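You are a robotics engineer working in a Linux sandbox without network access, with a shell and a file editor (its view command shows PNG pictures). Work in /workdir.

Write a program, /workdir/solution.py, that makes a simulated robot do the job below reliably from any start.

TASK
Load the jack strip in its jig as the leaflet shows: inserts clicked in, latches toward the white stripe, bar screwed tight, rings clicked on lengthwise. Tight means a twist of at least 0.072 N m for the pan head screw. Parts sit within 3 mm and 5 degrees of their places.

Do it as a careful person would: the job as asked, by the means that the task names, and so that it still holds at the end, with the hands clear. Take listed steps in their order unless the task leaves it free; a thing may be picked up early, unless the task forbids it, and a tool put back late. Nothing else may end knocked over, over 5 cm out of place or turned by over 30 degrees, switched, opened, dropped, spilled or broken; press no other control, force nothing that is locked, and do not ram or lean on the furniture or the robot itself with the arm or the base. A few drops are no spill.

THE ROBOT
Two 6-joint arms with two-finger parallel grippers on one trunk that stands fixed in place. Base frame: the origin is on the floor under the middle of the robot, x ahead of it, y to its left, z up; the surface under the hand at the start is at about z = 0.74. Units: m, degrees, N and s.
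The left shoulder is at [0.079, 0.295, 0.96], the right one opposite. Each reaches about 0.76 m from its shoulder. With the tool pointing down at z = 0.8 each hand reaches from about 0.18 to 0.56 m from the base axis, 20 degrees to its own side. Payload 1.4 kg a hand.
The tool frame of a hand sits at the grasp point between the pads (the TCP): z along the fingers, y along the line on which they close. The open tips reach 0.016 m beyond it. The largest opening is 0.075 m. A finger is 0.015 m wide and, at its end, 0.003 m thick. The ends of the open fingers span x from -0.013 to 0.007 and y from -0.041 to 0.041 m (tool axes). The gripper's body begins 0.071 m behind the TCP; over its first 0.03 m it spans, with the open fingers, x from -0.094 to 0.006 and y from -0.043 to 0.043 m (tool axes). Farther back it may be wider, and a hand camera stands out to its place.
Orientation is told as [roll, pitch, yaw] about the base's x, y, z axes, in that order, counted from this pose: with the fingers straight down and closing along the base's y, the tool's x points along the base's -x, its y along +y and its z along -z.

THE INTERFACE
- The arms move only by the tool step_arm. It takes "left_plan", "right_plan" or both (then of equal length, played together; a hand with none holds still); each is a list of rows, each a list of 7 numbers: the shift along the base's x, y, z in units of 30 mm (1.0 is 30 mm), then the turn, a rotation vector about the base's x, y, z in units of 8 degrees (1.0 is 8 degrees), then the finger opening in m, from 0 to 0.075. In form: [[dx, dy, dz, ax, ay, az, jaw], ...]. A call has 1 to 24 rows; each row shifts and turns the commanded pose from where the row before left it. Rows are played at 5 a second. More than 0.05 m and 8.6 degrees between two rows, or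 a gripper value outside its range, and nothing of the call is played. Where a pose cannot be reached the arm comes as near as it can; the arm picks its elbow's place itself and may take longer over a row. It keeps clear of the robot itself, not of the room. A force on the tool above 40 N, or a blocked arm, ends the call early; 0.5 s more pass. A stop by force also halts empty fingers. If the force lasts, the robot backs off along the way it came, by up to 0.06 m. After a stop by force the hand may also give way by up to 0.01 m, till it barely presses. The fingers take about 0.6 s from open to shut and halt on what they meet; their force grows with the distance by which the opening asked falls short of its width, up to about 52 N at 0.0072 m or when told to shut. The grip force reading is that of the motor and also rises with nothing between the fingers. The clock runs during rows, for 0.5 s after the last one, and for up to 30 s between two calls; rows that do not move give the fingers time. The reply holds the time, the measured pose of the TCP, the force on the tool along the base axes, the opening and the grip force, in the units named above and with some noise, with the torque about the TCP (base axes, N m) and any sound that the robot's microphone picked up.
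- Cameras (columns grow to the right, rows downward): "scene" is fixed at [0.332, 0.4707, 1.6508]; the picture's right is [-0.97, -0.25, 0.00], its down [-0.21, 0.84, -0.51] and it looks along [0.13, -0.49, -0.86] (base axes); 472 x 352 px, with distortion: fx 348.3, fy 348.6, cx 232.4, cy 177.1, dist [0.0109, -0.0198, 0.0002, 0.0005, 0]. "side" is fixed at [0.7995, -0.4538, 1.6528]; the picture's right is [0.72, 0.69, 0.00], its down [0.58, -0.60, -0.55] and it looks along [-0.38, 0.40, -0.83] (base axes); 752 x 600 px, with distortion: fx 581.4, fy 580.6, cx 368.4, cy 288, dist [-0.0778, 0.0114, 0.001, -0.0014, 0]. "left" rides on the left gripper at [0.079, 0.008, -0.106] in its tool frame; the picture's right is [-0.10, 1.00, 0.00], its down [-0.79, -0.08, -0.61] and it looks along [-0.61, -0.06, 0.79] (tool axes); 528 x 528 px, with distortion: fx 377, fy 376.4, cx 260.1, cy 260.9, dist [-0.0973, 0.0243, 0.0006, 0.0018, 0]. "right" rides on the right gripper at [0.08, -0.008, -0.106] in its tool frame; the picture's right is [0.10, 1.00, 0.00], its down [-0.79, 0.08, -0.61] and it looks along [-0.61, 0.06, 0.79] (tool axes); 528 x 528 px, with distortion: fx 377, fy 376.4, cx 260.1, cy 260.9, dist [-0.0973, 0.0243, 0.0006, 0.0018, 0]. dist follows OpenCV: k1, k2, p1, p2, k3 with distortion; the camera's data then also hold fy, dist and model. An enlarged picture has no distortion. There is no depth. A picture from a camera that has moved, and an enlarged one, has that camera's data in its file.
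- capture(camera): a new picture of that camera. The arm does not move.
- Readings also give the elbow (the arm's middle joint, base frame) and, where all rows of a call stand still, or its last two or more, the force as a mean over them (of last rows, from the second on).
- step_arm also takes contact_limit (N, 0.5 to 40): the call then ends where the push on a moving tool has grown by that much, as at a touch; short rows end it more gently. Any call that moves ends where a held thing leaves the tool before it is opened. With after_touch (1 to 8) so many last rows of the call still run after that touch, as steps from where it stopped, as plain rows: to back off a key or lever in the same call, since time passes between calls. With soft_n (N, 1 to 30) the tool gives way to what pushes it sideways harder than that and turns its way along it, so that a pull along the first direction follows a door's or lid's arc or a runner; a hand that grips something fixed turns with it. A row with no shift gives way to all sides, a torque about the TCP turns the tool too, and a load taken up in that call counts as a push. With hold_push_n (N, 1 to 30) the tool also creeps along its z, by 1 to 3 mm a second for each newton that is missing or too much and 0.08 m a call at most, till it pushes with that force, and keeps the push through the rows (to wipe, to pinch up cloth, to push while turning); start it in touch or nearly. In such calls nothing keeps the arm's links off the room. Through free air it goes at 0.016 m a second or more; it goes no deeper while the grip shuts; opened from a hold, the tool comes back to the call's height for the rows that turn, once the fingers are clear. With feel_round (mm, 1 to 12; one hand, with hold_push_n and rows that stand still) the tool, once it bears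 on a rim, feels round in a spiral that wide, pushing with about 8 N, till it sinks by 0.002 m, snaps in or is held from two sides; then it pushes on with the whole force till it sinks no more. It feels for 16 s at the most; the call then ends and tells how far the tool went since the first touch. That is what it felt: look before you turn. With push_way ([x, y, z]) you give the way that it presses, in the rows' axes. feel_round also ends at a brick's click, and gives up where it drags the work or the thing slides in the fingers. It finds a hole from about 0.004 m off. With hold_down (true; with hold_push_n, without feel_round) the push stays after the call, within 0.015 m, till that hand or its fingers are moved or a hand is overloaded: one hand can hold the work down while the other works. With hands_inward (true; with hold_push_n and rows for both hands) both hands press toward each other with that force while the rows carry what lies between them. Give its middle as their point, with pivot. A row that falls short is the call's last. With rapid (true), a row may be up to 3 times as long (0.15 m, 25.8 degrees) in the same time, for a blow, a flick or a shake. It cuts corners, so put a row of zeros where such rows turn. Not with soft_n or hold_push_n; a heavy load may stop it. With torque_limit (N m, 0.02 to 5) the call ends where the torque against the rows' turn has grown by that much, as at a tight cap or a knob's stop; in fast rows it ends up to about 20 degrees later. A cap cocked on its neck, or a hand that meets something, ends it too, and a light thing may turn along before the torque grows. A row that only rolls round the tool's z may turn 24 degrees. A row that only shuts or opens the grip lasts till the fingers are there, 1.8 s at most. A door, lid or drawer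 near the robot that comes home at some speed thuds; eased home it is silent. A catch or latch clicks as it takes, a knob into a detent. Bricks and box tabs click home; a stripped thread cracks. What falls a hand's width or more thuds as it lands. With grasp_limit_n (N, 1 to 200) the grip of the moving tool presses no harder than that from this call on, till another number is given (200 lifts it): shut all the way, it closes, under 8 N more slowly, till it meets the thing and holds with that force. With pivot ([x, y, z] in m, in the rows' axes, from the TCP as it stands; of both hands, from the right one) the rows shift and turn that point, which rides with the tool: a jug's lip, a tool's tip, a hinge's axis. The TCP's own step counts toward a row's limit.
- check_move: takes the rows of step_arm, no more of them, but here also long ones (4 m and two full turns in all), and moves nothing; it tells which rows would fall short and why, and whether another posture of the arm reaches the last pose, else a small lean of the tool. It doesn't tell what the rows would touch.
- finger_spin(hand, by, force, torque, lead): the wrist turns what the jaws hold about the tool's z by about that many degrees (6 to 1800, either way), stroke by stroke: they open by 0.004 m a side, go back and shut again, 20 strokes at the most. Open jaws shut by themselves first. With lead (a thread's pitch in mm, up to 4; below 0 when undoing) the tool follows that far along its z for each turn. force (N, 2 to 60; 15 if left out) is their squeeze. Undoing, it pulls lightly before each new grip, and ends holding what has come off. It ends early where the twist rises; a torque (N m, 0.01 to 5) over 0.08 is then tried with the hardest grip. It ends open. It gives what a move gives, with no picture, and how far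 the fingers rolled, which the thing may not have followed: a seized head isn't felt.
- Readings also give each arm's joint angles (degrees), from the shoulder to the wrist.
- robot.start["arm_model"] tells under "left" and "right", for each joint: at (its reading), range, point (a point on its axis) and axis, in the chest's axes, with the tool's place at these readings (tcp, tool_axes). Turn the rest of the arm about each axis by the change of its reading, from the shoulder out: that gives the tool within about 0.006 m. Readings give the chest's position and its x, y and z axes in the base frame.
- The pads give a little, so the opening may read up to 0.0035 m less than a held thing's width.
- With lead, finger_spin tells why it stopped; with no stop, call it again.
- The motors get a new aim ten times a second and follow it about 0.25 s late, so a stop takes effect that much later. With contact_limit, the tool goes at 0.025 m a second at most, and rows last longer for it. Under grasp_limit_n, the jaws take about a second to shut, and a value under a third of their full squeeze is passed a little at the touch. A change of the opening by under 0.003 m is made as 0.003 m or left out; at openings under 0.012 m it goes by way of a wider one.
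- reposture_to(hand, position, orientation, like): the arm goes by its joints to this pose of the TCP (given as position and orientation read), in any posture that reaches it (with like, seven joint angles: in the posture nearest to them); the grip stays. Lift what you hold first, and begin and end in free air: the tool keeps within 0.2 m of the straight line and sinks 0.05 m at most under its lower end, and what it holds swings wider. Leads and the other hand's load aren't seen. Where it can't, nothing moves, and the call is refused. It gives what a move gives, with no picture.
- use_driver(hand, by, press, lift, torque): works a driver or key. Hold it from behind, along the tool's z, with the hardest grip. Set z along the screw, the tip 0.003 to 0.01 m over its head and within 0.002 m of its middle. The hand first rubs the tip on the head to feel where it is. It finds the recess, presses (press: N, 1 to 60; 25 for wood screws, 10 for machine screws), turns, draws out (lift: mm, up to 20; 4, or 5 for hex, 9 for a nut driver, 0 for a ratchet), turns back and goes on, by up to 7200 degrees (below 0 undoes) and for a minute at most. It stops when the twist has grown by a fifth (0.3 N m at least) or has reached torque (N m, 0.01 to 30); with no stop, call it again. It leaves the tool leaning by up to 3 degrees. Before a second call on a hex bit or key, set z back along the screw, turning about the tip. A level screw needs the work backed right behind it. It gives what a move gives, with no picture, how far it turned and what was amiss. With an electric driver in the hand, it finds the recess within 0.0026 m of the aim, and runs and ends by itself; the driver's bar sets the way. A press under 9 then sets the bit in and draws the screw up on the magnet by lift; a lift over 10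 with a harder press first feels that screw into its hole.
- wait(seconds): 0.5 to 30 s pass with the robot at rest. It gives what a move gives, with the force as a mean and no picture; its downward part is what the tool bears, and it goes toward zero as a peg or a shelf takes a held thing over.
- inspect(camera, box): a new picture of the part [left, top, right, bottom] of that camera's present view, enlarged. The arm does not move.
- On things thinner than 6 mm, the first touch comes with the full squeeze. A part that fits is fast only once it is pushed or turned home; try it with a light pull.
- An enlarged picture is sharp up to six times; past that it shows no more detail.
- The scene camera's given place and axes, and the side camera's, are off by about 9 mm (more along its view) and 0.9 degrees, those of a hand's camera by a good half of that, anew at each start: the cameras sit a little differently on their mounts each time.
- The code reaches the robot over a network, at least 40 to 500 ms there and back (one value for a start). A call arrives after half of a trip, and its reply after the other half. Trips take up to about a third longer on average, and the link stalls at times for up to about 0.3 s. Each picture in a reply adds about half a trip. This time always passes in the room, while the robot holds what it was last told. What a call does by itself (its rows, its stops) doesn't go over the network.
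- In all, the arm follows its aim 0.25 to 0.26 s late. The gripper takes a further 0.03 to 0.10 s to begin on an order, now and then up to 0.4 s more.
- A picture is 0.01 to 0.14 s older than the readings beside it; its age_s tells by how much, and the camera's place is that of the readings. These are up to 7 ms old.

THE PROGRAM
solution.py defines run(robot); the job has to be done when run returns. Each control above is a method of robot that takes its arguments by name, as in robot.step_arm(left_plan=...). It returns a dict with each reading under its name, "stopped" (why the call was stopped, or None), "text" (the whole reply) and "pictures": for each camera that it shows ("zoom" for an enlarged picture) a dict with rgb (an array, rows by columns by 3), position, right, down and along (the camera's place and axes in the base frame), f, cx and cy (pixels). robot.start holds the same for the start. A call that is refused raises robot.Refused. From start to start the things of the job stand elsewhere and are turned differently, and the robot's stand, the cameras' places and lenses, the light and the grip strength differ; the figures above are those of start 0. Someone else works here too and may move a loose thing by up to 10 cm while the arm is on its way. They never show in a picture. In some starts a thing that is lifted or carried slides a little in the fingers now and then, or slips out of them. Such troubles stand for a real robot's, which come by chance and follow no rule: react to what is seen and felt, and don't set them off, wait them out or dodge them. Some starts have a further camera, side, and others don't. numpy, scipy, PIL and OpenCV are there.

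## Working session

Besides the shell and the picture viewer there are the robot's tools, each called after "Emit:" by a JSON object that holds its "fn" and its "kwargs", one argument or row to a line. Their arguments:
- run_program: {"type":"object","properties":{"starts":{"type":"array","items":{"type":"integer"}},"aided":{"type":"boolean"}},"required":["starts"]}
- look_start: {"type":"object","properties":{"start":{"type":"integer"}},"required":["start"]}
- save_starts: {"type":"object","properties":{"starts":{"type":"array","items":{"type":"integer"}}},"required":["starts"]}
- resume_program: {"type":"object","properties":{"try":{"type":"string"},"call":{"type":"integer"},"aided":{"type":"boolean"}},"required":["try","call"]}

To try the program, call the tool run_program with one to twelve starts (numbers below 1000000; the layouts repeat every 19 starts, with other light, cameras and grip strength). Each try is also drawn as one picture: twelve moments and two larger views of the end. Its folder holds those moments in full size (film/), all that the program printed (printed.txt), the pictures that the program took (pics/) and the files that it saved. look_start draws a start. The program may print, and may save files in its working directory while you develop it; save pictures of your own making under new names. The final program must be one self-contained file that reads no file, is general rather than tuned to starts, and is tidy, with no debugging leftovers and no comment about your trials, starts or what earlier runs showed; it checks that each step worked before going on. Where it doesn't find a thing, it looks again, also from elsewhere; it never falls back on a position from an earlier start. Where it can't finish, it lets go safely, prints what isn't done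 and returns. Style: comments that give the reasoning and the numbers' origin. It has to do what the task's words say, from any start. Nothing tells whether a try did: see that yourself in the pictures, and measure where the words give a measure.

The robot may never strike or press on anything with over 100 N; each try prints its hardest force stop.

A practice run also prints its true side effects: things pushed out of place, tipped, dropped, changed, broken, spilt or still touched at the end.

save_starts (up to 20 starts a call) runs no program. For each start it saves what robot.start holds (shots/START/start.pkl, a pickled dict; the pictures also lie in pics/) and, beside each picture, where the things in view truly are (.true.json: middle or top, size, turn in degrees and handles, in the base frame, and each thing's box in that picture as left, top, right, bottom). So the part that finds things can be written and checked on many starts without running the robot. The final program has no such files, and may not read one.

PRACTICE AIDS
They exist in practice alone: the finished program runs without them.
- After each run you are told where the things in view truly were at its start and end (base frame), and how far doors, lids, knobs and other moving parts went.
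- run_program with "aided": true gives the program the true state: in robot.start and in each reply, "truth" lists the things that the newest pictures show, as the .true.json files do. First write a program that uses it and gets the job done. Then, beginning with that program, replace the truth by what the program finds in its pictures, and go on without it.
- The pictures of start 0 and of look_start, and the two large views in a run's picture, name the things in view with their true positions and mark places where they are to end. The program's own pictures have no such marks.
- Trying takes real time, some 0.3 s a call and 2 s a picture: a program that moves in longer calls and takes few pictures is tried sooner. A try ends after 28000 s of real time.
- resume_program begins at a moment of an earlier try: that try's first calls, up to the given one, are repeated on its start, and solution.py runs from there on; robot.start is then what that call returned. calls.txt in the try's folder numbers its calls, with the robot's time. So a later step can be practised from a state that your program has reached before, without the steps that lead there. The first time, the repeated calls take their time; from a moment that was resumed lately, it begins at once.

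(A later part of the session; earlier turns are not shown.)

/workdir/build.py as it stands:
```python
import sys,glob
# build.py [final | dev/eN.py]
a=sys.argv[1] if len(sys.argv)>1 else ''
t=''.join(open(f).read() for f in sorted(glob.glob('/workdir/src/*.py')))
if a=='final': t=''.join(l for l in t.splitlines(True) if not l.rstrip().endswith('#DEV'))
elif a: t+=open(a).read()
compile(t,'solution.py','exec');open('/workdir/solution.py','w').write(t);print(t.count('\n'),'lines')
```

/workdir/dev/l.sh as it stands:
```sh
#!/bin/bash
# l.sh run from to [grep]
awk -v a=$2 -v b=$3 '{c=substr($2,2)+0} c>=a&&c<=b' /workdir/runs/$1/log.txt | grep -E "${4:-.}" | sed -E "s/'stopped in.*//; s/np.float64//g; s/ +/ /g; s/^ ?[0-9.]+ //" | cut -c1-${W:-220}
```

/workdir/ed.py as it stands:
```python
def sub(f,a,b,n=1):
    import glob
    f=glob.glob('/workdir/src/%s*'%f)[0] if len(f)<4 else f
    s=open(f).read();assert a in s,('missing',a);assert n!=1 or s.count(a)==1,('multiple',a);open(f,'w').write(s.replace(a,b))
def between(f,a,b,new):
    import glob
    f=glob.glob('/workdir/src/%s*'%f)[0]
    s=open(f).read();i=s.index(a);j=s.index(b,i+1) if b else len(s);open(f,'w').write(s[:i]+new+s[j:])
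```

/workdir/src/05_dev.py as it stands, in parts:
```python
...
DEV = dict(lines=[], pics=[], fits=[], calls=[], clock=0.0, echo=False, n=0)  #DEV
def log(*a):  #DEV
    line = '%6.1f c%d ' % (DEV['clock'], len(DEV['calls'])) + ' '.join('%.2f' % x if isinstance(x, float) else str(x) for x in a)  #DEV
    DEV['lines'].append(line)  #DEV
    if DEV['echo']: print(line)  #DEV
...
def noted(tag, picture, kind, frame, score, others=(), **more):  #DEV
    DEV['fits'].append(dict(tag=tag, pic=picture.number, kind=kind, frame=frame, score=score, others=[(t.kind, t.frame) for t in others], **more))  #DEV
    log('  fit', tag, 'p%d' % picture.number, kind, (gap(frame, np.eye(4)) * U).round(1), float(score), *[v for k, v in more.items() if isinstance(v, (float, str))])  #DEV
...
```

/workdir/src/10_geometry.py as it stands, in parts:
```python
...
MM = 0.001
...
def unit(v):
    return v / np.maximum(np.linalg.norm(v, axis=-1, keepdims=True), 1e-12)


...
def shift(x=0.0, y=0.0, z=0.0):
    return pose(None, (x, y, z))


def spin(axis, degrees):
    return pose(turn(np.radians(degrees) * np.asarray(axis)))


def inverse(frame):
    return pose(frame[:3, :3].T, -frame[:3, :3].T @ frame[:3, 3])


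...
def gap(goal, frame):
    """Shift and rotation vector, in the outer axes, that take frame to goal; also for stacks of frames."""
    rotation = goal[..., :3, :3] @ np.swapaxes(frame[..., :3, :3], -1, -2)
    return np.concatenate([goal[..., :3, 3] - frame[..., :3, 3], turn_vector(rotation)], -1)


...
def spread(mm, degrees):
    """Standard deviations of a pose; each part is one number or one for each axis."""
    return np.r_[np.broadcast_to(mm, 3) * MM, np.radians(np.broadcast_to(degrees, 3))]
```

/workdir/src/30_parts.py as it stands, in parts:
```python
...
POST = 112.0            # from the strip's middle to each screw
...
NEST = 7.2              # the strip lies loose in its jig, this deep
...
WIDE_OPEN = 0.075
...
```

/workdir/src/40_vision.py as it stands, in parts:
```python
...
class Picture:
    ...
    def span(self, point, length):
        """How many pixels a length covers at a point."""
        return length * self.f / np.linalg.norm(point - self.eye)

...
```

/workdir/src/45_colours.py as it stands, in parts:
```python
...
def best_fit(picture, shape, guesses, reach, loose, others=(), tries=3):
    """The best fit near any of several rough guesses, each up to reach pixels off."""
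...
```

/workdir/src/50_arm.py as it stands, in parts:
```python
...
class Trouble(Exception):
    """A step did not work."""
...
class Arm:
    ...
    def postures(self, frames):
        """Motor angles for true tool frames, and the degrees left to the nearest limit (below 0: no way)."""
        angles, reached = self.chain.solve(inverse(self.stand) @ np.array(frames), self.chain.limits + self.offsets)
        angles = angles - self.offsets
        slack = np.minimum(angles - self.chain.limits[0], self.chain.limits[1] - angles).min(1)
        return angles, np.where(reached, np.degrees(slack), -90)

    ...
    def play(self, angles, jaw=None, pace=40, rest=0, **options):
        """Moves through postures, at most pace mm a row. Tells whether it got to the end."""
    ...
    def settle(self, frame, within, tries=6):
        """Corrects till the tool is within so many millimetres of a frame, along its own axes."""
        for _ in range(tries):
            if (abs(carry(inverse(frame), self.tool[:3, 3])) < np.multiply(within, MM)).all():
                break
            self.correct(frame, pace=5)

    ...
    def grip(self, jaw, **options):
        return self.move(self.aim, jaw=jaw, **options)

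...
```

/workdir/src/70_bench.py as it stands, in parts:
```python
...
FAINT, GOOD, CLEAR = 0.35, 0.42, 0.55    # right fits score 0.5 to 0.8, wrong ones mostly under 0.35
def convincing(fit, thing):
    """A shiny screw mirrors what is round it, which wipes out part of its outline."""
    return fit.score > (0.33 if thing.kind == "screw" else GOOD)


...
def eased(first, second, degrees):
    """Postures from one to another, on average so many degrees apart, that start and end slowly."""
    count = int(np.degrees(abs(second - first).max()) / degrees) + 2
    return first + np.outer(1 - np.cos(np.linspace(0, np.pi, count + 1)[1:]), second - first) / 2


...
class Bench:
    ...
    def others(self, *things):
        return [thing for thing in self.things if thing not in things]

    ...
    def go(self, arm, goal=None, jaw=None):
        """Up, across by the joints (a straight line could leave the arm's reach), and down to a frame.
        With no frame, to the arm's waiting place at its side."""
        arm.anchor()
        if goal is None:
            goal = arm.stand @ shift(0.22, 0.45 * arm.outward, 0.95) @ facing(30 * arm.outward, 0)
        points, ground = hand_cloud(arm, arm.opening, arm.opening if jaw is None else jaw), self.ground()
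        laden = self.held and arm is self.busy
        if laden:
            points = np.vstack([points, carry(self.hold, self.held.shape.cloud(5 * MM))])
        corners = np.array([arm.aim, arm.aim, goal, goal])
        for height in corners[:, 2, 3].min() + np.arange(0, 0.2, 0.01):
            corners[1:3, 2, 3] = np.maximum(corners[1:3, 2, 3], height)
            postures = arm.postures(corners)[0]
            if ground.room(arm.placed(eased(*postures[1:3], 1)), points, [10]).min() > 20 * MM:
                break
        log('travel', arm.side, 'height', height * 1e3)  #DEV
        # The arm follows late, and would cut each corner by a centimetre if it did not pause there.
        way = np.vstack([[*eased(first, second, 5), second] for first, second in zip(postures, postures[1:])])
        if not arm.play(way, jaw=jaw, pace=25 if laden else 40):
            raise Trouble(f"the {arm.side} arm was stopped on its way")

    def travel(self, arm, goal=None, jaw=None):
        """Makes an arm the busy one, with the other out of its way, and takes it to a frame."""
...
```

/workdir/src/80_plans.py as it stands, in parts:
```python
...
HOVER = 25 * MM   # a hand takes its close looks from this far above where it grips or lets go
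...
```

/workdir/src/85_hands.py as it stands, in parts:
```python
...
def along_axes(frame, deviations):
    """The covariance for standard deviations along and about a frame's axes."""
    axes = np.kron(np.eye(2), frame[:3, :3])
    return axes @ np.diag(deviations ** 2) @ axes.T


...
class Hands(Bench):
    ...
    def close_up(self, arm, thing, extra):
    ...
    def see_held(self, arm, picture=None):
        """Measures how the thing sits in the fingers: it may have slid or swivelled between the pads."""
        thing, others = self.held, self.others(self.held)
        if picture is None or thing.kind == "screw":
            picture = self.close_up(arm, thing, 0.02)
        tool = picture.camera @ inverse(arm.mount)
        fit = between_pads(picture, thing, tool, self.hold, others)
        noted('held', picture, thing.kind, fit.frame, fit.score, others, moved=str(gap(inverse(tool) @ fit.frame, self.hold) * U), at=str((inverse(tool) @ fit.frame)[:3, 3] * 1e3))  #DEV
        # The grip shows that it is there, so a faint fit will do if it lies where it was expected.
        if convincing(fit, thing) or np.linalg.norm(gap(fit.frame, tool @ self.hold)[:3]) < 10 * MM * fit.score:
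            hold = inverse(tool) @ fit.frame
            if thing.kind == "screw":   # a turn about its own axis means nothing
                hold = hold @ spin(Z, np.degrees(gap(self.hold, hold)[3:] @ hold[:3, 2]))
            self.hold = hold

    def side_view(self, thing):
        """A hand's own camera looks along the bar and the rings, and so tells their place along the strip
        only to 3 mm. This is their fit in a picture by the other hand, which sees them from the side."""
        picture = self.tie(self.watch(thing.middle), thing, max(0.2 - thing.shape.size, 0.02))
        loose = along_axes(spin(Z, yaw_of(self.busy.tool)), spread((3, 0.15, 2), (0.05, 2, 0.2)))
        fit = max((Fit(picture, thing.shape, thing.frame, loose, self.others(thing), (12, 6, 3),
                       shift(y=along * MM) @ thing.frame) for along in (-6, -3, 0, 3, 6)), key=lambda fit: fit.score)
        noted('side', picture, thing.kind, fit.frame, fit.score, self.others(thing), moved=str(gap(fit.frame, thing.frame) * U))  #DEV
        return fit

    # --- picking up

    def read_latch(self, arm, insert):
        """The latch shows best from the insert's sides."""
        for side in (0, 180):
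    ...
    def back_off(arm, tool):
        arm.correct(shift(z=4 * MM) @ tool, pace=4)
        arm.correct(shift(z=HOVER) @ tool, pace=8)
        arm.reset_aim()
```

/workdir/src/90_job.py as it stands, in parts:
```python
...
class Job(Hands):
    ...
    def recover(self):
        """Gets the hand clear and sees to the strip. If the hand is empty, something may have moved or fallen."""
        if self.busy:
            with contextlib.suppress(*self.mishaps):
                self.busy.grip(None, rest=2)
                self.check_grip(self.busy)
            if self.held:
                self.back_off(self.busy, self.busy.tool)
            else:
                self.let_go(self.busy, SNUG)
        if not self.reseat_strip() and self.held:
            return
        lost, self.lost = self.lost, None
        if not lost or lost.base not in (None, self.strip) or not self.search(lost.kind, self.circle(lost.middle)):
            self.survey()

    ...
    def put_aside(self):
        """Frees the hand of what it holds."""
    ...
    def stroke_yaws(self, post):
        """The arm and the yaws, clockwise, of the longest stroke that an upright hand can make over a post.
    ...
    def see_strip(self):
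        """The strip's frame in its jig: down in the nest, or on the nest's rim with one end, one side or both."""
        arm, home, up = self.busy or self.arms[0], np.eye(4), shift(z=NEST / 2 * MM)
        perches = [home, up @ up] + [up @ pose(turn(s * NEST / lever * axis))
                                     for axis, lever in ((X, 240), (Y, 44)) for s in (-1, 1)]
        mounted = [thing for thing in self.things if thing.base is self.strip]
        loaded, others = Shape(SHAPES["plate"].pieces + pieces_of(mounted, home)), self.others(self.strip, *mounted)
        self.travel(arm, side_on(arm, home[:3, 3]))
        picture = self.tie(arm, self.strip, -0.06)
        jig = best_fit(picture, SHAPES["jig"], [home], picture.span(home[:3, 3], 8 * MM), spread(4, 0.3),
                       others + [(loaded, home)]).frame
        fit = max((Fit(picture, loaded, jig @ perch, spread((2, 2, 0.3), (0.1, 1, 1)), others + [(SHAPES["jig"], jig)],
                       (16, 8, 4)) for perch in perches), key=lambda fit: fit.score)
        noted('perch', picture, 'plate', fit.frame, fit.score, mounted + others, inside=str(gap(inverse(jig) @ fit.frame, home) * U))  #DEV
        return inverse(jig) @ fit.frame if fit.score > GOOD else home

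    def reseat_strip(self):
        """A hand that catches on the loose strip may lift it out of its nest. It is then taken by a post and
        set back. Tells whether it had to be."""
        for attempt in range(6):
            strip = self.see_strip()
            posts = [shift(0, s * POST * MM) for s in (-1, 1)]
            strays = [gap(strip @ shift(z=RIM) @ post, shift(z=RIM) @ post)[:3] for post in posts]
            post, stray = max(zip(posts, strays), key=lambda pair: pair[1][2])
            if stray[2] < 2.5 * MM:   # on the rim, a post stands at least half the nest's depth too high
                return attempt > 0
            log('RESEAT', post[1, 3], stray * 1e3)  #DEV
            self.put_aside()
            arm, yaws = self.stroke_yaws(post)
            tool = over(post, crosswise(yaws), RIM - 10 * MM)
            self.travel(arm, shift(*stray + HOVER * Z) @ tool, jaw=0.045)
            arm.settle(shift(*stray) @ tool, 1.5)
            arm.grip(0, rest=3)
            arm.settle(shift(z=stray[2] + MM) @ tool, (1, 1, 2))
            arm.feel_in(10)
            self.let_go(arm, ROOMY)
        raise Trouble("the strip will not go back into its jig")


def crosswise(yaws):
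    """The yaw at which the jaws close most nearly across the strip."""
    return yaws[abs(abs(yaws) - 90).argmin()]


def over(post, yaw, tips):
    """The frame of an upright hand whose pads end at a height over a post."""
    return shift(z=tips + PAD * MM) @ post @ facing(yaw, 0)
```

```bash
cd /workdir/dev && W=230 ./l.sh 022_start56 84 135 "mv|STEP|RESEAT|perch|jack strip" | sed 's/lag \[[^]]*\]//' | head -90
```

```text
c84 mv l 18 [-124.1 165.3 159.3]  F [ 4.9 -0.4 1.3] T [0.03, 0.02, 0.0] jaw 75.00 0.00 
c85 fit perch p47 plate [-0.5 0.6 0.5 0.1 0.3 0.1] 0.59 [ 0.04 0.23 -0.13 0.02 0.06 0.04]
c85 STEP spoil 1 -4 0 7 0
c86 mv l 36 [-30.1 108.6 105.7]  F [-5.7 0.7 -0.1] T [0.03, 0.01, -0.05] jaw 45.00 0.10 
c87 mv l 36 [ -2.3 112.7 71.6]  F [ 1. -0.6 1.9] T [-0.01, 0.02, -0.04] jaw 45.00 0.00 
c88 mv l 6 [ -0.7 112.3 46.8]  F [ 0.5 -0.6 1.3] T [-0.04, 0.06, -0.03] jaw 45.00 0.10 
c89 mv l 1 [ -0.5 112.5 45.3]  F [-1.4 0.1 1.7] T [0.01, 0.0, -0.03] jaw 45.00 0.00 
c90 mv l 4 [ 0.2 112.7 44.9]  F [-6.6 2.1 2. ] T [0.02, -0.09, 0.01] jaw 23.70 60.10 
c91 TRUE jack strip [0.505, 0.0, 0.786] -90.00 1
c91 mv l 3 [ -0.3 112.1 50.4]  F [-0.3 -1. -4.9] T [0.09, -0.06, -0.03] jaw 23.70 59.80 
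c92 TRUE jack strip [0.505, 0.001, 0.788] -90.00 2
c92 mv l 1 [ -0.2 113. 54.9]  F [ 0.3 -2. -4.9] T [0.05, -0.04, 0.0] jaw 24.00 60.40 
c93 TRUE jack strip [0.504, 0.003, 0.79] -90.00 3
c93 mv l 2 [ -2.4 113.4 57.2]  F [ 7.2 -2.2 -2.3] T [0.13, 0.01, 0.05] jaw 23.70 59.70 
c94 TRUE jack strip [0.503, 0.003, 0.789] -89.00 2
c94 mv l 1 [ -3.6 113. 56.2]  F [ 7.5 -1.5 -1.2] T [0.07, 0.02, -0.02] jaw 23.70 60.60 
c95 TRUE jack strip [0.503, 0.002, 0.789] -89.00 2
c95 mv l 1 [ -3.7 112.7 54.8]  F [ 0. -0.5 -1. ] T [0.01, -0.01, 0.01] jaw 23.70 60.30 
c96 mv l 1 [ -3.4 113.1 54.6]  F [ 6. -1.7 -1.3] T [-0.01, 0.05, 0.04] jaw 23.70 60.20 
c97 TRUE jack strip [0.504, 0.002, 0.788] -89.00 2
c97 mv l 3 [ -3.6 111.6 54.4]  F [-1.9 0.3 0.1] T [0.03, 0.01, -0.06] jaw 36.90 0.10 
c98 mv l 1 [ -3. 112.3 56.8]  F [ 0.3 0.5 -1.9] T [0.06, -0.02, -0.03] jaw 36.90 0.10 
c99 mv l 3 [ -3.3 111.3 78.2]  F [ 4.9 -1.1 -1. ] T [0.1, -0.04, -0.03] jaw 36.90 0.00 
c100 mv l 0 [ -3.1 111.8 77.7]  F [ 0.5 0.3 -0.2] T [0.0, -0.01, -0.01] jaw 36.90 0.10 reset 
c100 STEP spoiled
c101 mv l 36 [-115.1 152. 152.2]  F [ 6.5 -0.6 0.3] T [0.09, 0.0, 0.07] jaw 36.90 0.00 
c102 mv l 36 [-123.5 164.2 159.2]  F [ 1.4 -0.2 0.1] T [0.04, 0.01, 0.02] jaw 36.90 0.10 
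c103 fit perch p49 plate [-0.3 1.5 2.8 1.8 1.4 0.6] 0.50 [-0.72 1.76 3.49 1.72 1.26 0.6 ]
c103 RESEAT 0.11 [-1. 0.52 6.84]
c104 mv l 36 [-30.2 108.4 102.7]  F [-8. 1.6 -0.8] T [-0.09, -0.06, -0.05] jaw 44.70 0.00 
c105 mv l 36 [ -2. 111.8 77.3]  F [ 3.4 -1. 0.6] T [-0.04, 0.02, -0.03] jaw 44.70 0.10 
c106 mv l 5 [ -0.9 113.6 56.3]  F [ 1.3 -0.6 1.7] T [-0.03, 0.0, 0.05] jaw 44.70 0.00 
c107 mv l 1 [ -1.6 113.1 52. ]  F [-4.6 0.9 2. ] T [-0.06, 0.05, -0.01] jaw 44.70 0.00 
c108 TRUE jack strip [0.504, 0.002, 0.788] -90.00 2
c108 mv l 4 [ -1.5 113.4 51.3]  F [-6. 0.9 0.1] T [0.03, -0.05, -0.02] jaw 24.00 59.90 
c109 TRUE jack strip [0.505, 0.002, 0.788] -90.00 2
c109 mv l 1 [ -0.6 113.1 51.3]  F [-7.5 2. -0.5] T [-0.04, -0.03, -0.03] jaw 24.00 60.00 
c110 mv l 1 [ -1.3 112. 51.7]  F [ 6.5 -2.1 -0.1] T [0.17, 0.09, -0.06] jaw 24.00 60.20 
c111 mv l 1 [ -1.1 112.3 51.7]  F [-1.5 0.6 0.3] T [0.1, 0.01, -0.03] jaw 24.00 60.00 
c112 TRUE jack strip [0.505, 0.002, 0.789] -90.00 2
c112 mv l 1 [ -0.8 112.3 52.6]  F [-4.8 1.9 -1.3] T [0.01, 0.02, -0.08] jaw 24.00 60.50 
c113 TRUE jack strip [0.506, 0.001, 0.792] -89.00 2
c113 mv l 11 [ -2.3 112.4 49.6]  F [ 3.8 -1.3 10.7] T [0.35, 0.14, 0.08] jaw 24.00 59.90 {'hold_push_n': 10, 'push_way': [0, 0, -1], 'feel_round': 3} ['the left tool went since the first touch: [-
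c114 TRUE jack strip [0.506, 0.001, 0.792] -89.00 0
c114 mv l 3 [ -6.9 114.9 43.3]  F [1.3 0.3 1.3] T [-0.07, 0.04, 0.02] jaw 36.90 0.20 
c115 mv l 3 [ -4.1 114.2 49.1]  F [-2.4 0.8 -1.8] T [-0.04, -0.01, -0.05] jaw 36.90 0.10 
c116 mv l 4 [ -3.8 112.8 73. ]  F [-0.2 -0.6 -2.8] T [0.0, 0.0, 0.01] jaw 36.90 0.10 
c117 mv l 0 [ -3.8 112.9 72.6]  F [ 0.3 0.5 -0.6] T [-0.02, 0.01, -0.01] jaw 36.90 0.10 reset 
c118 mv l 36 [-114.7 152.9 152.7]  F [ 5.6 -0.9 0.6] T [0.04, 0.01, 0.07] jaw 36.90 0.10 
c119 mv l 36 [-123.8 164.4 159.3]  F [ 4.3 -1.4 1.1] T [0.02, 0.02, 0.03] jaw 36.90 0.10 
c120 fit perch p50 plate [-0.5 0.6 3.4 0.4 0.4 0.7] 0.46 [1.84 0.97 7.24 0.01 0.27 0.73]
c120 RESEAT 0.11 [0.6 0.96 7.26]
c121 mv l 36 [-29. 109.5 104.6]  F [-4.8 1.4 -0.1] T [-0.04, 0.01, -0.07] jaw 45.00 0.10 
c122 mv l 36 [ 1.1 112.2 79.5]  F [-6.2 2.3 -0.1] T [-0.02, -0.04, -0.06] jaw 45.00 0.00 
c123 mv l 6 [ -0.1 113.6 53.6]  F [-4.5 0.4 1.8] T [-0.06, 0.08, -0.01] jaw 45.00 0.00 
c124 mv l 4 [ -0.1 113.1 52.9]  F [-6.5 1.7 0.8] T [-0.06, -0.1, -0.03] jaw 23.70 60.30 
c125 mv l 1 [ -0.5 112.6 53.2]  F [ 6.9 -2. 3.7] T [0.26, 0.1, -0.02] jaw 23.70 60.00 
c126 TRUE jack strip [0.506, 0.001, 0.792] -89.00 1
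c126 mv l 11 [ -2.2 111.3 51.4]  F [-4.7 2.6 8.4] T [0.14, 0.02, 0.1] jaw 23.70 59.60 {'hold_push_n': 10, 'push_way': [0, 0, -1], 'feel_round': 3} ['the left tool went since the first touch: [-0.
c127 mv l 3 [ -5. 113. 47.1]  F [-1.8 0.8 1.9] T [-0.01, 0.0, 0.02] jaw 36.90 0.10 
c128 mv l 2 [ -4.9 112.6 50. ]  F [-1. 0.7 -1.2] T [-0.02, -0.03, -0.04] jaw 36.90 0.00 
c129 mv l 4 [ -3.7 112.7 75.8]  F [ 3.9 -0.5 -2.9] T [0.02, -0.07, -0.05] jaw 36.90 0.20 
c130 mv l 0 [ -3.7 113.3 75.3]  F [ 0.5 -0.5 -0.5] T [-0.01, 0.03, 0.03] jaw 36.90 0.10 reset 
c131 mv l 35 [-117.1 155.2 152.8]  F [ 5.2 -1.4 1.2] T [0.04, 0.05, 0.04] jaw 36.90 0.10 
c132 mv l 35 [-124.2 164.2 159.2]  F [ 3.6 -1. 0.7] T [0.02, 0.05, 0.01] jaw 36.90 0.00 
c133 fit perch p51 plate [-1.1 -0.3 3.5 0.4 0.3 0.5] 0.45 [ 1.7 0.9 7.27 -0. 0.18 0.59]
c133 RESEAT -0.11 [2.98 0.91 7.27]
c134 mv l 25 [-284.7 439.9 173.3]  F [ 2.3 1.4 -0.8] T [0.0, -0.05, -0.06] jaw 36.90 0.00 
c135 mv l 25 [-284.8 439.9 173.3]  F [2.3 1. 0. ] T [0.0, -0.03, -0.01] jaw 36.90 0.10 
```

```bash
cd /workdir/dev; for s in 58 48 50 56; do echo == $s; awk '/TRUE jack strip/{t=$0} /fit perch/{sub(/.*strip/,"",t); print $2,$5, substr($0,index($0,"] ")+2), "| true", t}' ../runs/022_start$s/log.txt | sed -E 's/ +/ /g'; done; grep -n "stopped" ../runs/022_start58/log.txt | cut -c1-300 | head
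```

```text
== 58
c85 p47 0.58 [-0.01 0.32 -0.1 0.01 -0.02 0.04] | true [0.505, 0.0, 0.784] -90.00 0
c105 p49 0.49 [-0.41 1.51 3.58 1.71 0.99 0.42] | true [0.504, 0.002, 0.788] -90.00 2
c119 p51 0.46 [0.34 0.88 3.69 1.72 0.92 0.33] | true [0.504, 0.001, 0.791] -90.00 1
c134 p53 0.46 [-0.26 0.75 3.67 1.73 0.07 0.02] | true [0.505, 0.0, 0.788] -90.00 2
c146 p55 0.59 [-0.06 -0.07 -0.05 -0.02 -0.11 0.2 ] | true [0.505, -0.001, 0.784] -90.00 0
c178 p61 0.66 [ 0.46 0.38 -0.07 -0.03 -0.01 0.05] | true [0.508, 0.0, 0.786] -90.00 6
c267 p113 0.50 [-0.19 0.65 -0.11 0. -0.07 0.16] | true [0.508, 0.0, 0.786] -90.00 6
c315 p145 0.59 [-0.32 0.72 -0.06 -0.02 -0.35 0.01] | true [0.508, 0.0, 0.786] -90.00 6
c351 p173 0.59 [-0.47 -0.04 -0.01 -0. -0.35 0.04] | true [0.508, 0.0, 0.786] -90.00 6
c382 p197 0.59 [-0.45 0.36 -0.04 -0.01 -0.27 0.03] | true [0.508, 0.0, 0.786] -90.00 6
c425 p221 0.56 [-0.47 -0.02 -0.01 -0.01 -0.34 0.05] | true [0.504, -0.001, 0.784] -90.00 0
c456 p245 0.56 [-0.48 -0.04 0. -0.01 -0.42 0.02] | true [0.504, -0.001, 0.784] -90.00 0
c491 p273 0.59 [-0.3 0.19 -0.01 -0.01 -0.34 0.1 ] | true [0.504, -0.001, 0.784] -90.00 0
c541 p303 0.60 [-0.18 -0.04 0.01 -0.01 -0.24 0.05] | true [0.504, -0.001, 0.784] -90.00 0
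c614 p338 0.45 [ 0.9 -5.54 3.35 -1.72 0.1 0.07] | true [0.505, -0.006, 0.788] -90.00 2
c630 p339 0.46 [ 0.94 -3. 3.38 -1.73 0.09 0.06] | true [0.505, -0.003, 0.788] -90.00 2
c644 p340 0.46 [ 0.84 -2.46 3.42 -1.73 0.13 0.07] | true [0.505, -0.003, 0.788] -90.00 2
c657 p341 0.46 [ 0.86 -1.91 3.44 -1.75 0.15 0.04] | true [0.505, -0.002, 0.788] -90.00 2
c669 p342 0.45 [ 0.82 -1.63 3.43 -1.74 0.18 0.03] | true [0.505, -0.002, 0.788] -90.00 2
c682 p343 0.46 [ 0.82 -1.38 3.51 -1.73 0.12 0.06] | true [0.505, -0.002, 0.788] -90.00 2
== 48
c85 p46 0.56 [-0.05 0.31 -0.13 0.01 0.02 0.03] | true [0.505, 0.0, 0.784] -90.00 0
c103 p48 0.47 [0.04 2.98 3.51 1.69 0.92 0.32] | true [0.505, 0.003, 0.788] -90.00 2
c118 p49 0.47 [ 1.01 4.24 3.42 1.72 -0.97 -0.32] | true [0.505, 0.005, 0.788] -90.00 2
c133 p50 0.44 [ 2.02 4.32 7.04 -0.02 0.1 0.19] | true [0.507, 0.005, 0.792] -90.00 0
c152 p51 0.47 [ 1.64 2.86 7.23 -0.01 0.24 0.01] | true [0.506, 0.002, 0.792] -90.00 1
c169 p53 0.49 [ 0.42 -1.25 3.56 -1.75 0.15 -0.09] | true [0.505, -0.001, 0.788] -90.00 2
c184 p55 0.49 [ 0.8 -1.12 3.6 -1.75 0.15 0. ] | true [0.505, -0.001, 0.788] -90.00 2
== 50
c83 p44 0.54 [-0.01 0.37 -0.17 0.03 -0. 0.06] | true [0.505, 0.0, 0.784] -90.00 0
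c103 p46 0.33 [-0.9 1.17 3.62 1.69 -0.45 0.33] | true [0.507, 0.001, 0.792] -89.00 11
c196 p72 0.44 [ 1.12 -0.17 3.58 0.02 10.2 -0.34] | true [0.509, 0.0, 0.788] -90.00 11
c213 p74 0.61 [ 0.49 -0.03 -0.12 0.01 0.15 -0.12] | true [0.506, 0.0, 0.789] -90.00 4
c250 p77 0.50 [-4.53 0.95 7.18 -0.02 -0.27 0.01] | true [0.5, 0.001, 0.792] -90.00 0
c273 p78 0.42 [ 1.99 2.66 7.26 0.01 0.16 -1.16] | true [0.506, 0.002, 0.792] -91.00 0
c294 p80 0.48 [ 1.49 -0.01 3.62 1.71 -0.96 -0.4 ] | true [0.506, 0.0, 0.788] -90.00 2
c310 p82 0.49 [ 0.38 1.59 3.43 1.73 -0.06 -0.09] | true [0.505, 0.002, 0.79] -90.00 1
c323 p84 0.49 [ 0.51 1.2 3.54 1.72 -0.03 -0.15] | true [0.505, 0.002, 0.79] -90.00 1
c338 p86 0.48 [ 0.34 1. 3.6 1.73 -0.02 -0.16] | true [0.505, 0.002, 0.79] -90.00 1
== 56
c85 p47 0.59 [ 0.04 0.23 -0.13 0.02 0.06 0.04] | true [0.505, 0.0, 0.784] -90.00 0
c103 p49 0.50 [-0.72 1.76 3.49 1.72 1.26 0.6 ] | true [0.504, 0.002, 0.788] -89.00 2
c120 p50 0.46 [1.84 0.97 7.24 0.01 0.27 0.73] | true [0.506, 0.001, 0.792] -89.00 0
c133 p51 0.45 [ 1.7 0.9 7.27 -0. 0.18 0.59] | true [0.506, 0.001, 0.792] -89.00 1
c154 p52 0.46 [ 2.75 1.63 7.29 0.01 -0.01 0.35] | true [0.507, 0.001, 0.792] -90.00 0
c173 p53 0.49 [ 2.97 -0.56 3.68 -0.05 -11.23 -0.46] | true [0.504, 0.0, 0.788] -91.00 12
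c191 p54 0.49 [ 4.63 0.39 3.59 -0.02 -11.24 -0.09] | true [0.506, 0.0, 0.788] -90.00 12
239: 373.9 c139   mv l 11 [ -1.3 109.8  44.7] lag [-1.4 -1.8 -6.   0.1  0.1 -0.2] F [ 1.9 -0.6  2. ] T [0.03, -0.06, -0.03] jaw 24.00 50.90 {'hold_push_n': 10, 'push_way': [0, 0, -1], 'feel_round': 3} stopped in row 11 (left hand): it sank and bears again, or is held from two sides; the commanded po
299: 445.3 c171   mv l 29 [-0.9 86.2 77.6] lag [-0.8 -4.1 28.6 -1.3 -0.9  0.5] F [-10.    3.8  -0.2] T [-0.09, -0.09, -0.03] jaw 20.20 50.60  stopped in row 5 (left hand): the force on the tool passed its limit at 42 N (the readings are from after the stop); the commanded pose is now the measured on
300: 445.3 c171 TROUBLE the left arm was stopped on its way
731: 866.5 c374   mv l 8 [ 6.5 99.1 55.7] lag [ 2.6 15.4 43.1  2.9 -0.7  0.5] F [-2.4  3.9 12.6] T [0.06, -0.1, -0.01] jaw 20.20 51.40  stopped in row 4 (left hand): the force on the tool passed its limit at 43 N (the readings are from after the stop); the commanded pose is now the measured one ['st
987:1093.3 c483   mv l 8 [ 6.2 99.2 56.3] lag [ 0.8 16.4 45.3  3.4 -0.2  0.5] F [ 0.5  0.8 13.3] T [0.03, -0.09, -0.09] jaw 19.90 50.40  stopped in row 3 (left hand): the force on the tool passed its limit at 45 N (the readings are from after the stop); the commanded pose is now the measured one ['s
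1256:1310.8 c591   mv l 11 [-0.3 88.3 31.1] lag [-1.6  0.8 -7.2  0.2 -0.   0.4] F [ 3.8 -2.   6.1] T [-0.1, -0.08, 0.04] jaw 19.70 50.80 {'hold_push_n': 28, 'push_way': [0, 0, -1], 'feel_round': 3} stopped in row 11 (left hand): it sank and bears again, or is held from two sides; the commanded pose 
```

```bash
cd /workdir/dev && W=200 ./l.sh 022_start58 147 182 "mv|STEP|fit|take|leav|TRUE (blue|jack)|grip" | head -70
```

```text
c147 mv l 21 [ 6.1 342.8 28.2] lag [-0.2 -0.5 1.2 -0.2 0.1 0. ] F [-5.1 -0.3 0.4] T [-0.02, -0.01, -0.02] jaw 28.80 0.20 
c148 fit spot p56 blue [ 12.9 345.1 -28.6 0.4 0.6 -24.4] 0.67 [6.84 1.62 2.62 0.21 0.15 0.1 ]
c148 fit latch p56 blue [ 12.9 345.1 -28.6 0.4 0.6 -24.4] 1.20
c149 mv l 3 [ 11.7 343.8 16.9] lag [-1.5 -1. 2.3 -0.4 0.2 -0.1] F [-5.1 -0.9 1.5] T [-0.06, 0.03, 0.01] jaw 28.80 0.00 
c150 mv l 3 [ 14.2 343.9 5.8] lag [ 0.2 -1.4 2.3 -0.4 0. -0.1] F [-2.4 -0.7 1.7] T [-0.02, 0.04, -0.05] jaw 28.80 0.10 
c150 at grip [ 0.98 -0.87 1.1 -0.16 -0.07 -0.09]
c151 mv l 4 [ 14.4 343.9 5.7] lag [ 0.4 -1.4 2.2 -0.3 -0. -0.2] F [-1.8 -0.3 2.3] T [-0.06, -0.06, -0.01] jaw 15.60 50.90 
c151 gripped [ 1.18 -0.88 1.01 -0.06 -0.11 -0.19]
c152 TRUE blue data jack [0.516, 0.343, 0.777] -115.00 0
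c152 mv l 5 [ 14.4 343.6 28.9] lag [ 1.1 -1.2 -0.7 -0. 0.2 -0.2] F [ 6.5 0.6 -1.1] T [-0.04, -0.02, -0.01] jaw 15.60 50.80 
c153 TRUE blue data jack [0.515, 0.343, 0.776] -115.00 0
c153 fit held p57 blue [ 14.1 343.2 -5.9 0.5 0.9 -24.7] 0.72 [-2.36 0.01 0.53 -0.19 -0. 0. ] [-0.86 0.01 34.91]
c153 leaving [(inf), (8.430305615650608)]
c154 TRUE blue data jack [0.365, 0.033, 0.8] -93.00 0
c154 mv l 33 [-140.6 32.5 51.1] lag [39. 29. 29.5 -0.3 0.6 -3.3] F [ 4.1 -2.6 -0.7] T [-0.02, 0.04, -0.03] jaw 15.40 51.20 
c155 TRUE blue data jack [0.326, 0.005, 0.772] -90.00 0
c155 mv l 33 [-180.4 2.5 23.1] lag [-0. 0.6 1.2 -0.1 -0. -0.3] F [-2. 1.1 1.6] T [0.05, 0.01, 0.01] jaw 15.40 51.10 
c156 TRUE blue data jack [0.326, 0.004, 0.762] -90.00 0
c156 mv l 2 [-180.7 2. 13.1] lag [-0.2 0.3 1.4 -0.2 -0.1 -0.4] F [0. 0.9 2.3] T [0.01, 0.07, 0.01] jaw 15.40 50.60 
c157 TRUE blue data jack [0.326, 0.003, 0.755] -90.00 0
c157 mv l 4 [-180.5 1.1 5.9] lag [-0.2 -0.6 3.4 -0.1 0.1 -0.1] F [ 0.9 -0.5 4.9] T [-0.01, -0.03, 0.07] jaw 15.40 50.50 
c158 mv l 3 [-180.4 1.7 4.4] lag [-0.1 -0. 2. 0.1 0.2 -0. ] F [-2.5 2.2 2. ] T [0.05, 0.02, 0.01] jaw 28.30 0.00 
c159 mv l 2 [-180.6 1.8 5.9] lag [-0.3 0.4 -1. 0.2 0.3 0. ] F [ 0.1 0.3 -2.9] T [-0.03, -0.03, -0.03] jaw 28.30 0.20 
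c160 mv l 3 [-180.6 1.2 29.5] lag [-0.3 0.1 -1.3 0.3 0.3 -0. ] F [-1.1 1. -2.2] T [0.0, -0.07, 0.03] jaw 28.30 0.00 
c161 mv l 0 [-180.9 1.1 29.1] lag [-0.3 -0.1 -0.4 0. 0. 0. ] F [ 3.6 -2.2 0.7] T [0.0, 0.01, -0.02] jaw 28.30 0.00 reset 
c161 take blue 0.42 left 21.00 [ -0. -10. -90.]
c162 mv l 25 [-179.4 3.4 33.9] lag [ 0.2 0.3 1.8 0.1 -0.1 0.3] F [ 0.8 -0.2 1.1] T [0.03, 0.0, 0.03] jaw 33.40 0.00 
c163 mv l 25 [-179.5 3.4 33.9] lag [ 0.1 0.3 1.8 0.1 -0.1 0.3] F [0.4 0.4 0.6] T [0.06, -0.02, 0.03] jaw 33.40 0.10 
c164 fit spot p58 blue [-181. -0.1 -28.1 -0.2 0. 0.1] 0.73 [-1.37 -1.16 0.89 -0.23 -0.12 -0.05]
c164 fit latch p58 blue [-181. -0.1 -28.1 -0.2 0. 0.1] 3.46
c165 mv l 2 [-180.4 3.6 19.7] lag [ 0.6 1.5 1.7 0. -0.1 0.1] F [0.1 0.4 1.9] T [0.08, 0.02, 0.05] jaw 33.40 0.00 
c166 mv l 3 [-181.1 2.9 8.7] lag [ 0.3 1.5 1.4 0. -0.2 0. ] F [0.5 0.2 1.3] T [0.08, -0.07, 0.02] jaw 33.40 0.10 
c166 at grip [-0.03 0.81 0.71 0.01 -0.14 0.01]
c167 TRUE blue data jack [0.324, 0.003, 0.755] -90.00 1
c167 mv l 4 [-181.6 2.3 8.6] lag [-0.2 1. 1.3 0.1 -0.3 -0. ] F [-1.2 2.4 1.6] T [-0.14, -0.01, 0.01] jaw 19.90 50.90 
c167 gripped [-0.57 0.28 0.6 0.1 -0.23 -0.07]
c168 TRUE blue data jack [0.324, 0.002, 0.777] -90.00 1
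c168 mv l 5 [-181.4 1.7 31.3] lag [-0.3 -0.3 -1.7 0.1 -0.1 -0.2] F [-1.7 1.5 -1. ] T [-0.04, -0.05, -0.02] jaw 19.90 50.50 
c169 fit held p59 blue [-181.8 -1.8 -5.2 -0.1 -0.6 0. ] 0.59 [ 0.03 0.11 0.46 -0.4 0.12 -0.04] [ 4.02 0.11 37.1 ]
c169 leaving [(1.0963439786183264), (8.646918192253326)]
c170 TRUE blue data jack [0.504, 0.092, 0.866] -90.00 3
c170 mv l 29 [-10.3 98.7 105.5] lag [-10. 8.1 57.5 0.6 1.5 -0.3] F [ 9.1 -4.3 -0.6] T [0.07, 0.05, 0.04] jaw 19.90 50.60 
c171 TRUE blue data jack [0.49, 0.093, 0.82] -91.00 27
c171 TRUE jack strip [0.508, 0.0, 0.786] -90.00 6
c171 mv l 29 [-0.9 86.2 77.6] lag [-0.8 -4.1 28.6 -1.3 -0.9 0.5] F [-10. 3.8 -0.2] T [-0.09, -0.09, -0.03] jaw 20.20 50.60 stopped in row 5 (left hand): the force on the tool passed its limit at 42 N 
c171 STEP the blue insert in port 1 1
c172 TRUE blue data jack [0.505, 0.087, 0.832] -89.00 26
c172 mv l 3 [ 3.8 84.3 80.8] lag [ 4.7 -1.9 2.8 -0.3 -1.1 -0. ] F [-4.8 1.6 -1.9] T [-0.02, 0.07, 0.03] jaw 20.20 51.30 ['stops so far: 1, the hardest at 42 N']
c173 TRUE blue data jack [0.505, 0.086, 0.833] -89.00 26
c173 mv l 2 [ 4.2 84.1 82.6] lag [ 5.1 -2.2 1.5 -0.4 -1.4 0. ] F [ 1.7 -1.8 -2.2] T [-0.05, 0.06, 0.02] jaw 20.20 50.80 ['stops so far: 1, the hardest at 42 N']
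c174 TRUE blue data jack [0.504, 0.087, 0.858] -89.00 26
c174 mv l 5 [ 3.9 84.2 106.9] lag [ 5.4 -2.4 3.6 -0.5 -1.6 -0. ] F [ 6.8 -2.9 -0.3] T [-0.04, 0.06, -0.01] jaw 20.20 51.10 ['stops so far: 1, the hardest at 42 N']
c175 TRUE blue data jack [0.498, 0.09, 0.852] -89.00 26
c175 mv l 0 [ 4.6 83.8 107.9] lag [ 0.7 -0.4 0.9 -0.4 -0.5 -0. ] F [-7.9 2.8 -0.5] T [0.0, -0.03, 0.01] jaw 20.20 50.60 reset ['stops so far: 1, the hardest at 42 N']
c176 TRUE blue data jack [0.412, 0.154, 0.923] -56.00 15
c176 mv l 33 [-95.2 156.9 167.7] lag [ 33. -13. 4. 2.7 0.8 -6.7] F [ 5.5 -1.5 1.5] T [0.07, 0.01, -0.02] jaw 20.20 51.10 ['stops so far: 1, the hardest at 42 N']
c177 TRUE blue data jack [0.38, 0.167, 0.919] -51.00 13
c177 mv l 33 [-127.5 170. 163.3] lag [ 0.8 -0. -0.6 0.2 0.3 -0.2] F [ 2.9 -1.8 0.2] T [0.02, 0.02, 0.0] jaw 20.20 50.70 ['stops so far: 1, the hardest at 42 N']
c178 fit tie p60 strip [-1.7 1.4 -2.8 0.1 0. 0.1] 0.63 [-1.67 1.42 -2.78]
c178 fit perch p61 plate [-0.1 0.6 0.4 0.1 0.2 0.2] 0.66 [ 0.46 0.38 -0.07 -0.03 -0.01 0.05]
c178 leaving [(0.6353737236419077), (8.646918192253326)]
c179 TRUE blue data jack [0.494, 0.104, 0.874] -82.00 25
c179 mv l 35 [-10.8 101.3 121.6] lag [-10.4 10.5 72.4 -1.9 -2.2 7. ] F [-1.3 1. 1.8] T [-0.02, 0.08, 0.04] jaw 20.20 51.50 ['stops so far: 1, the hardest at 42 N']
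c180 TRUE blue data jack [0.5, 0.089, 0.806] -90.00 47
c180 mv l 35 [-0.5 85.4 49.4] lag [-0.7 -4.7 0.6 -1. -0. 0.3] F [-10.8 4.1 -0.9] T [0.01, 0.02, 0.03] jaw 20.20 51.30 ['stops so far: 1, the hardest at 42 N']
c181 TRUE blue data jack [0.501, 0.089, 0.806] -90.00 47
c181 fit tie p62 strip [ 3.5 -0.3 -0.3 0.3 0. 0. ] 0.54 [ 3.48 -0.33 0.11]
c181 fit held p63 blue [-4.1 77.4 14.6 -0.8 0.5 -1.5] 0.19 [-4.9 -0.33 -0.99 1.08 0.64 1.48] [-0.88 -0.22 36.11]
c182 TRUE blue data jack [0.504, 0.089, 0.804] -91.00 47
c182 mv l 3 [ 0.1 86. 48.2] lag [ 0.4 -8.5 -0.1 -2.1 -0.1 0.1] F [ 5.9 -5.4 0.6] T [0.0, 0.04, 0.03] jaw 20.20 51.40 ['stops so far: 1, the hardest at 42 N']
```

```bash
cd /workdir && cat > /tmp/p3.py <<'E'
import sys; sys.path.insert(0,'/workdir')
from ed import *
between('70','        # The arm follows late','        if not arm.play(way, jaw=jaw, pace','''        # The soft arm swings a centimetre off its way when it is fast, so it pauses at corners and comes down slowly.
        way = np.vstack([[*eased(first, second, degrees), second]
                         for first, second, degrees in zip(postures, postures[1:], (2.5, 5, 1))])
''')
sub('70','pace=25 if laden else 40','pace=30 if laden else 40')
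sub('85','''        """Measures how the thing sits in the fingers: it may have slid or swivelled between the pads."""''',
 '''        """Measures how the thing sits in the fingers, where it may have slid or swivelled. Tells whether it was seen."""''')
sub('85','''            self.hold = hold

''','''            self.hold = hold
        return convincing(fit, thing)

    def see_knocked(self, arm):
        """Like see_held, for a thing that a knock may have swung far round between the pads."""
        if self.see_held(arm) or self.held.kind == "bar":
            return
        thing, picture, pads = self.held, self.close_up(arm, self.held, 0.04), shift(z=10 * MM)
        guesses = [arm.tool @ pads @ spin(Y, angle) @ inverse(pads) @ self.hold for angle in range(-90, 91, 10)]
        fit = best_fit(picture, thing.shape, guesses, picture.span(thing.middle, 8 * MM),
                       along_axes(arm.tool, spread((3, 0.7, 3), (2, 8, 2))), self.others(thing), tries=6)
        noted('knocked', picture, thing.kind, fit.frame, fit.score, self.others(thing), moved=str(gap(inverse(arm.tool) @ fit.frame, self.hold) * U))  #DEV
        if fit.score > GOOD:
            self.hold = inverse(arm.tool) @ fit.frame

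''')
sub('90','''        if not self.reseat_strip() and self.held:
            return
''','''        if not self.reseat_strip() and self.held:
            return self.see_knocked(self.busy)
''')
sub('90','if fit.score > GOOD else home','if fit.score > 0.3 else home')
between('90','    def reseat_strip(self):','def crosswise','''    def reseat_strip(self):
        """A hand that catches on the loose strip may lift it out of its nest. Tells whether it had to be put back."""
        for attempt in range(5):
            strip = self.see_strip()
            strays = [(post, gap(strip @ post, post)) for post in (shift(y=POST * MM), shift(y=-POST * MM))]
            raised = [(post, stray) for post, stray in strays if stray[2] > NEST / 3 * MM]
            if not raised:
                return attempt > 0
            self.put_aside()
            for post, stray in raised:
                log('RESEAT', post[1, 3], stray * U)  #DEV
                self.brush_in(post, abs(stray[1]))
        raise Trouble("the strip will not go back into its jig")

    def brush_in(self, post, overhang):
        """Brushes the fingertips over the nest's rim, from its end and from both sides, to 2.5 mm inside it.
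        They meet the strip's end only while that lies high, and it drops in as it passes the nest."""
        arm, yaws = self.stroke_yaws(post)
        tool, outward = over(post, crosswise(yaws), 2 * MM), unit(post[:3, 3])
        # The strip ends 15 mm beyond the post, and the fingers' fronts lie 7 mm from the tool's axis.
        far, near, clear = (shift(*way * outward) @ tool for way in (28 * MM + overhang, 19.5 * MM, 26 * MM))
        self.travel(arm, shift(z=HOVER) @ far, jaw=0)
        arm.settle(far, (2, 2, 0.7))
        arm.play(arm.postures([near, near, clear])[0], pace=2)
        arm.grip(WIDE_OPEN, rest=3)
        arm.settle(tool, (2, 2, 0.7))
        # The jaws leave 4 mm to each side of a strip 44 mm wide, also where they close at a slant.
        arm.grip((52 + 16 * abs(tool[1, 1])) / abs(tool[0, 1]) * MM, rest=2)
        arm.play(arm.postures([shift(x=x * MM) @ arm.aim for x in (6.5, 6.5, -6.5, -6.5, 0)])[0], pace=2)
        self.back_off(arm, tool)


''')
sub('90','''        far, near, clear = (shift(*way * outward) @ tool for way in (28 * MM + overhang, 19.5 * MM, 26 * MM))
''','''        far = shift(*(28 * MM + overhang) * outward) @ tool
''')
sub('90','''arm.postures([near, near, clear])[0]''','''arm.postures([shift(*-(way * MM + overhang) * outward) @ arm.aim for way in (8.5, 8.5, 2)])[0]''')
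E
python3 /tmp/p3.py; python3 build.py dev/e21.py; sed -n '/^def best_fit/,/^$/p' src/4*.py
```

```text
2209 lines
def best_fit(picture, shape, guesses, reach, loose, others=(), tries=3):
    """The best fit near any of several rough guesses, each up to reach pixels off."""
    slid = sorted((slide(picture, shape, guess, reach, others) for guess in guesses), key=lambda pair: -pair[1])
    fits = [Fit(picture, shape, slide(picture, shape, guess, 16, others)[0], loose, others, (16, 8, 4))
            for guess, _ in slid[:tries]]
    return max(fits, key=lambda fit: fit.score)
```

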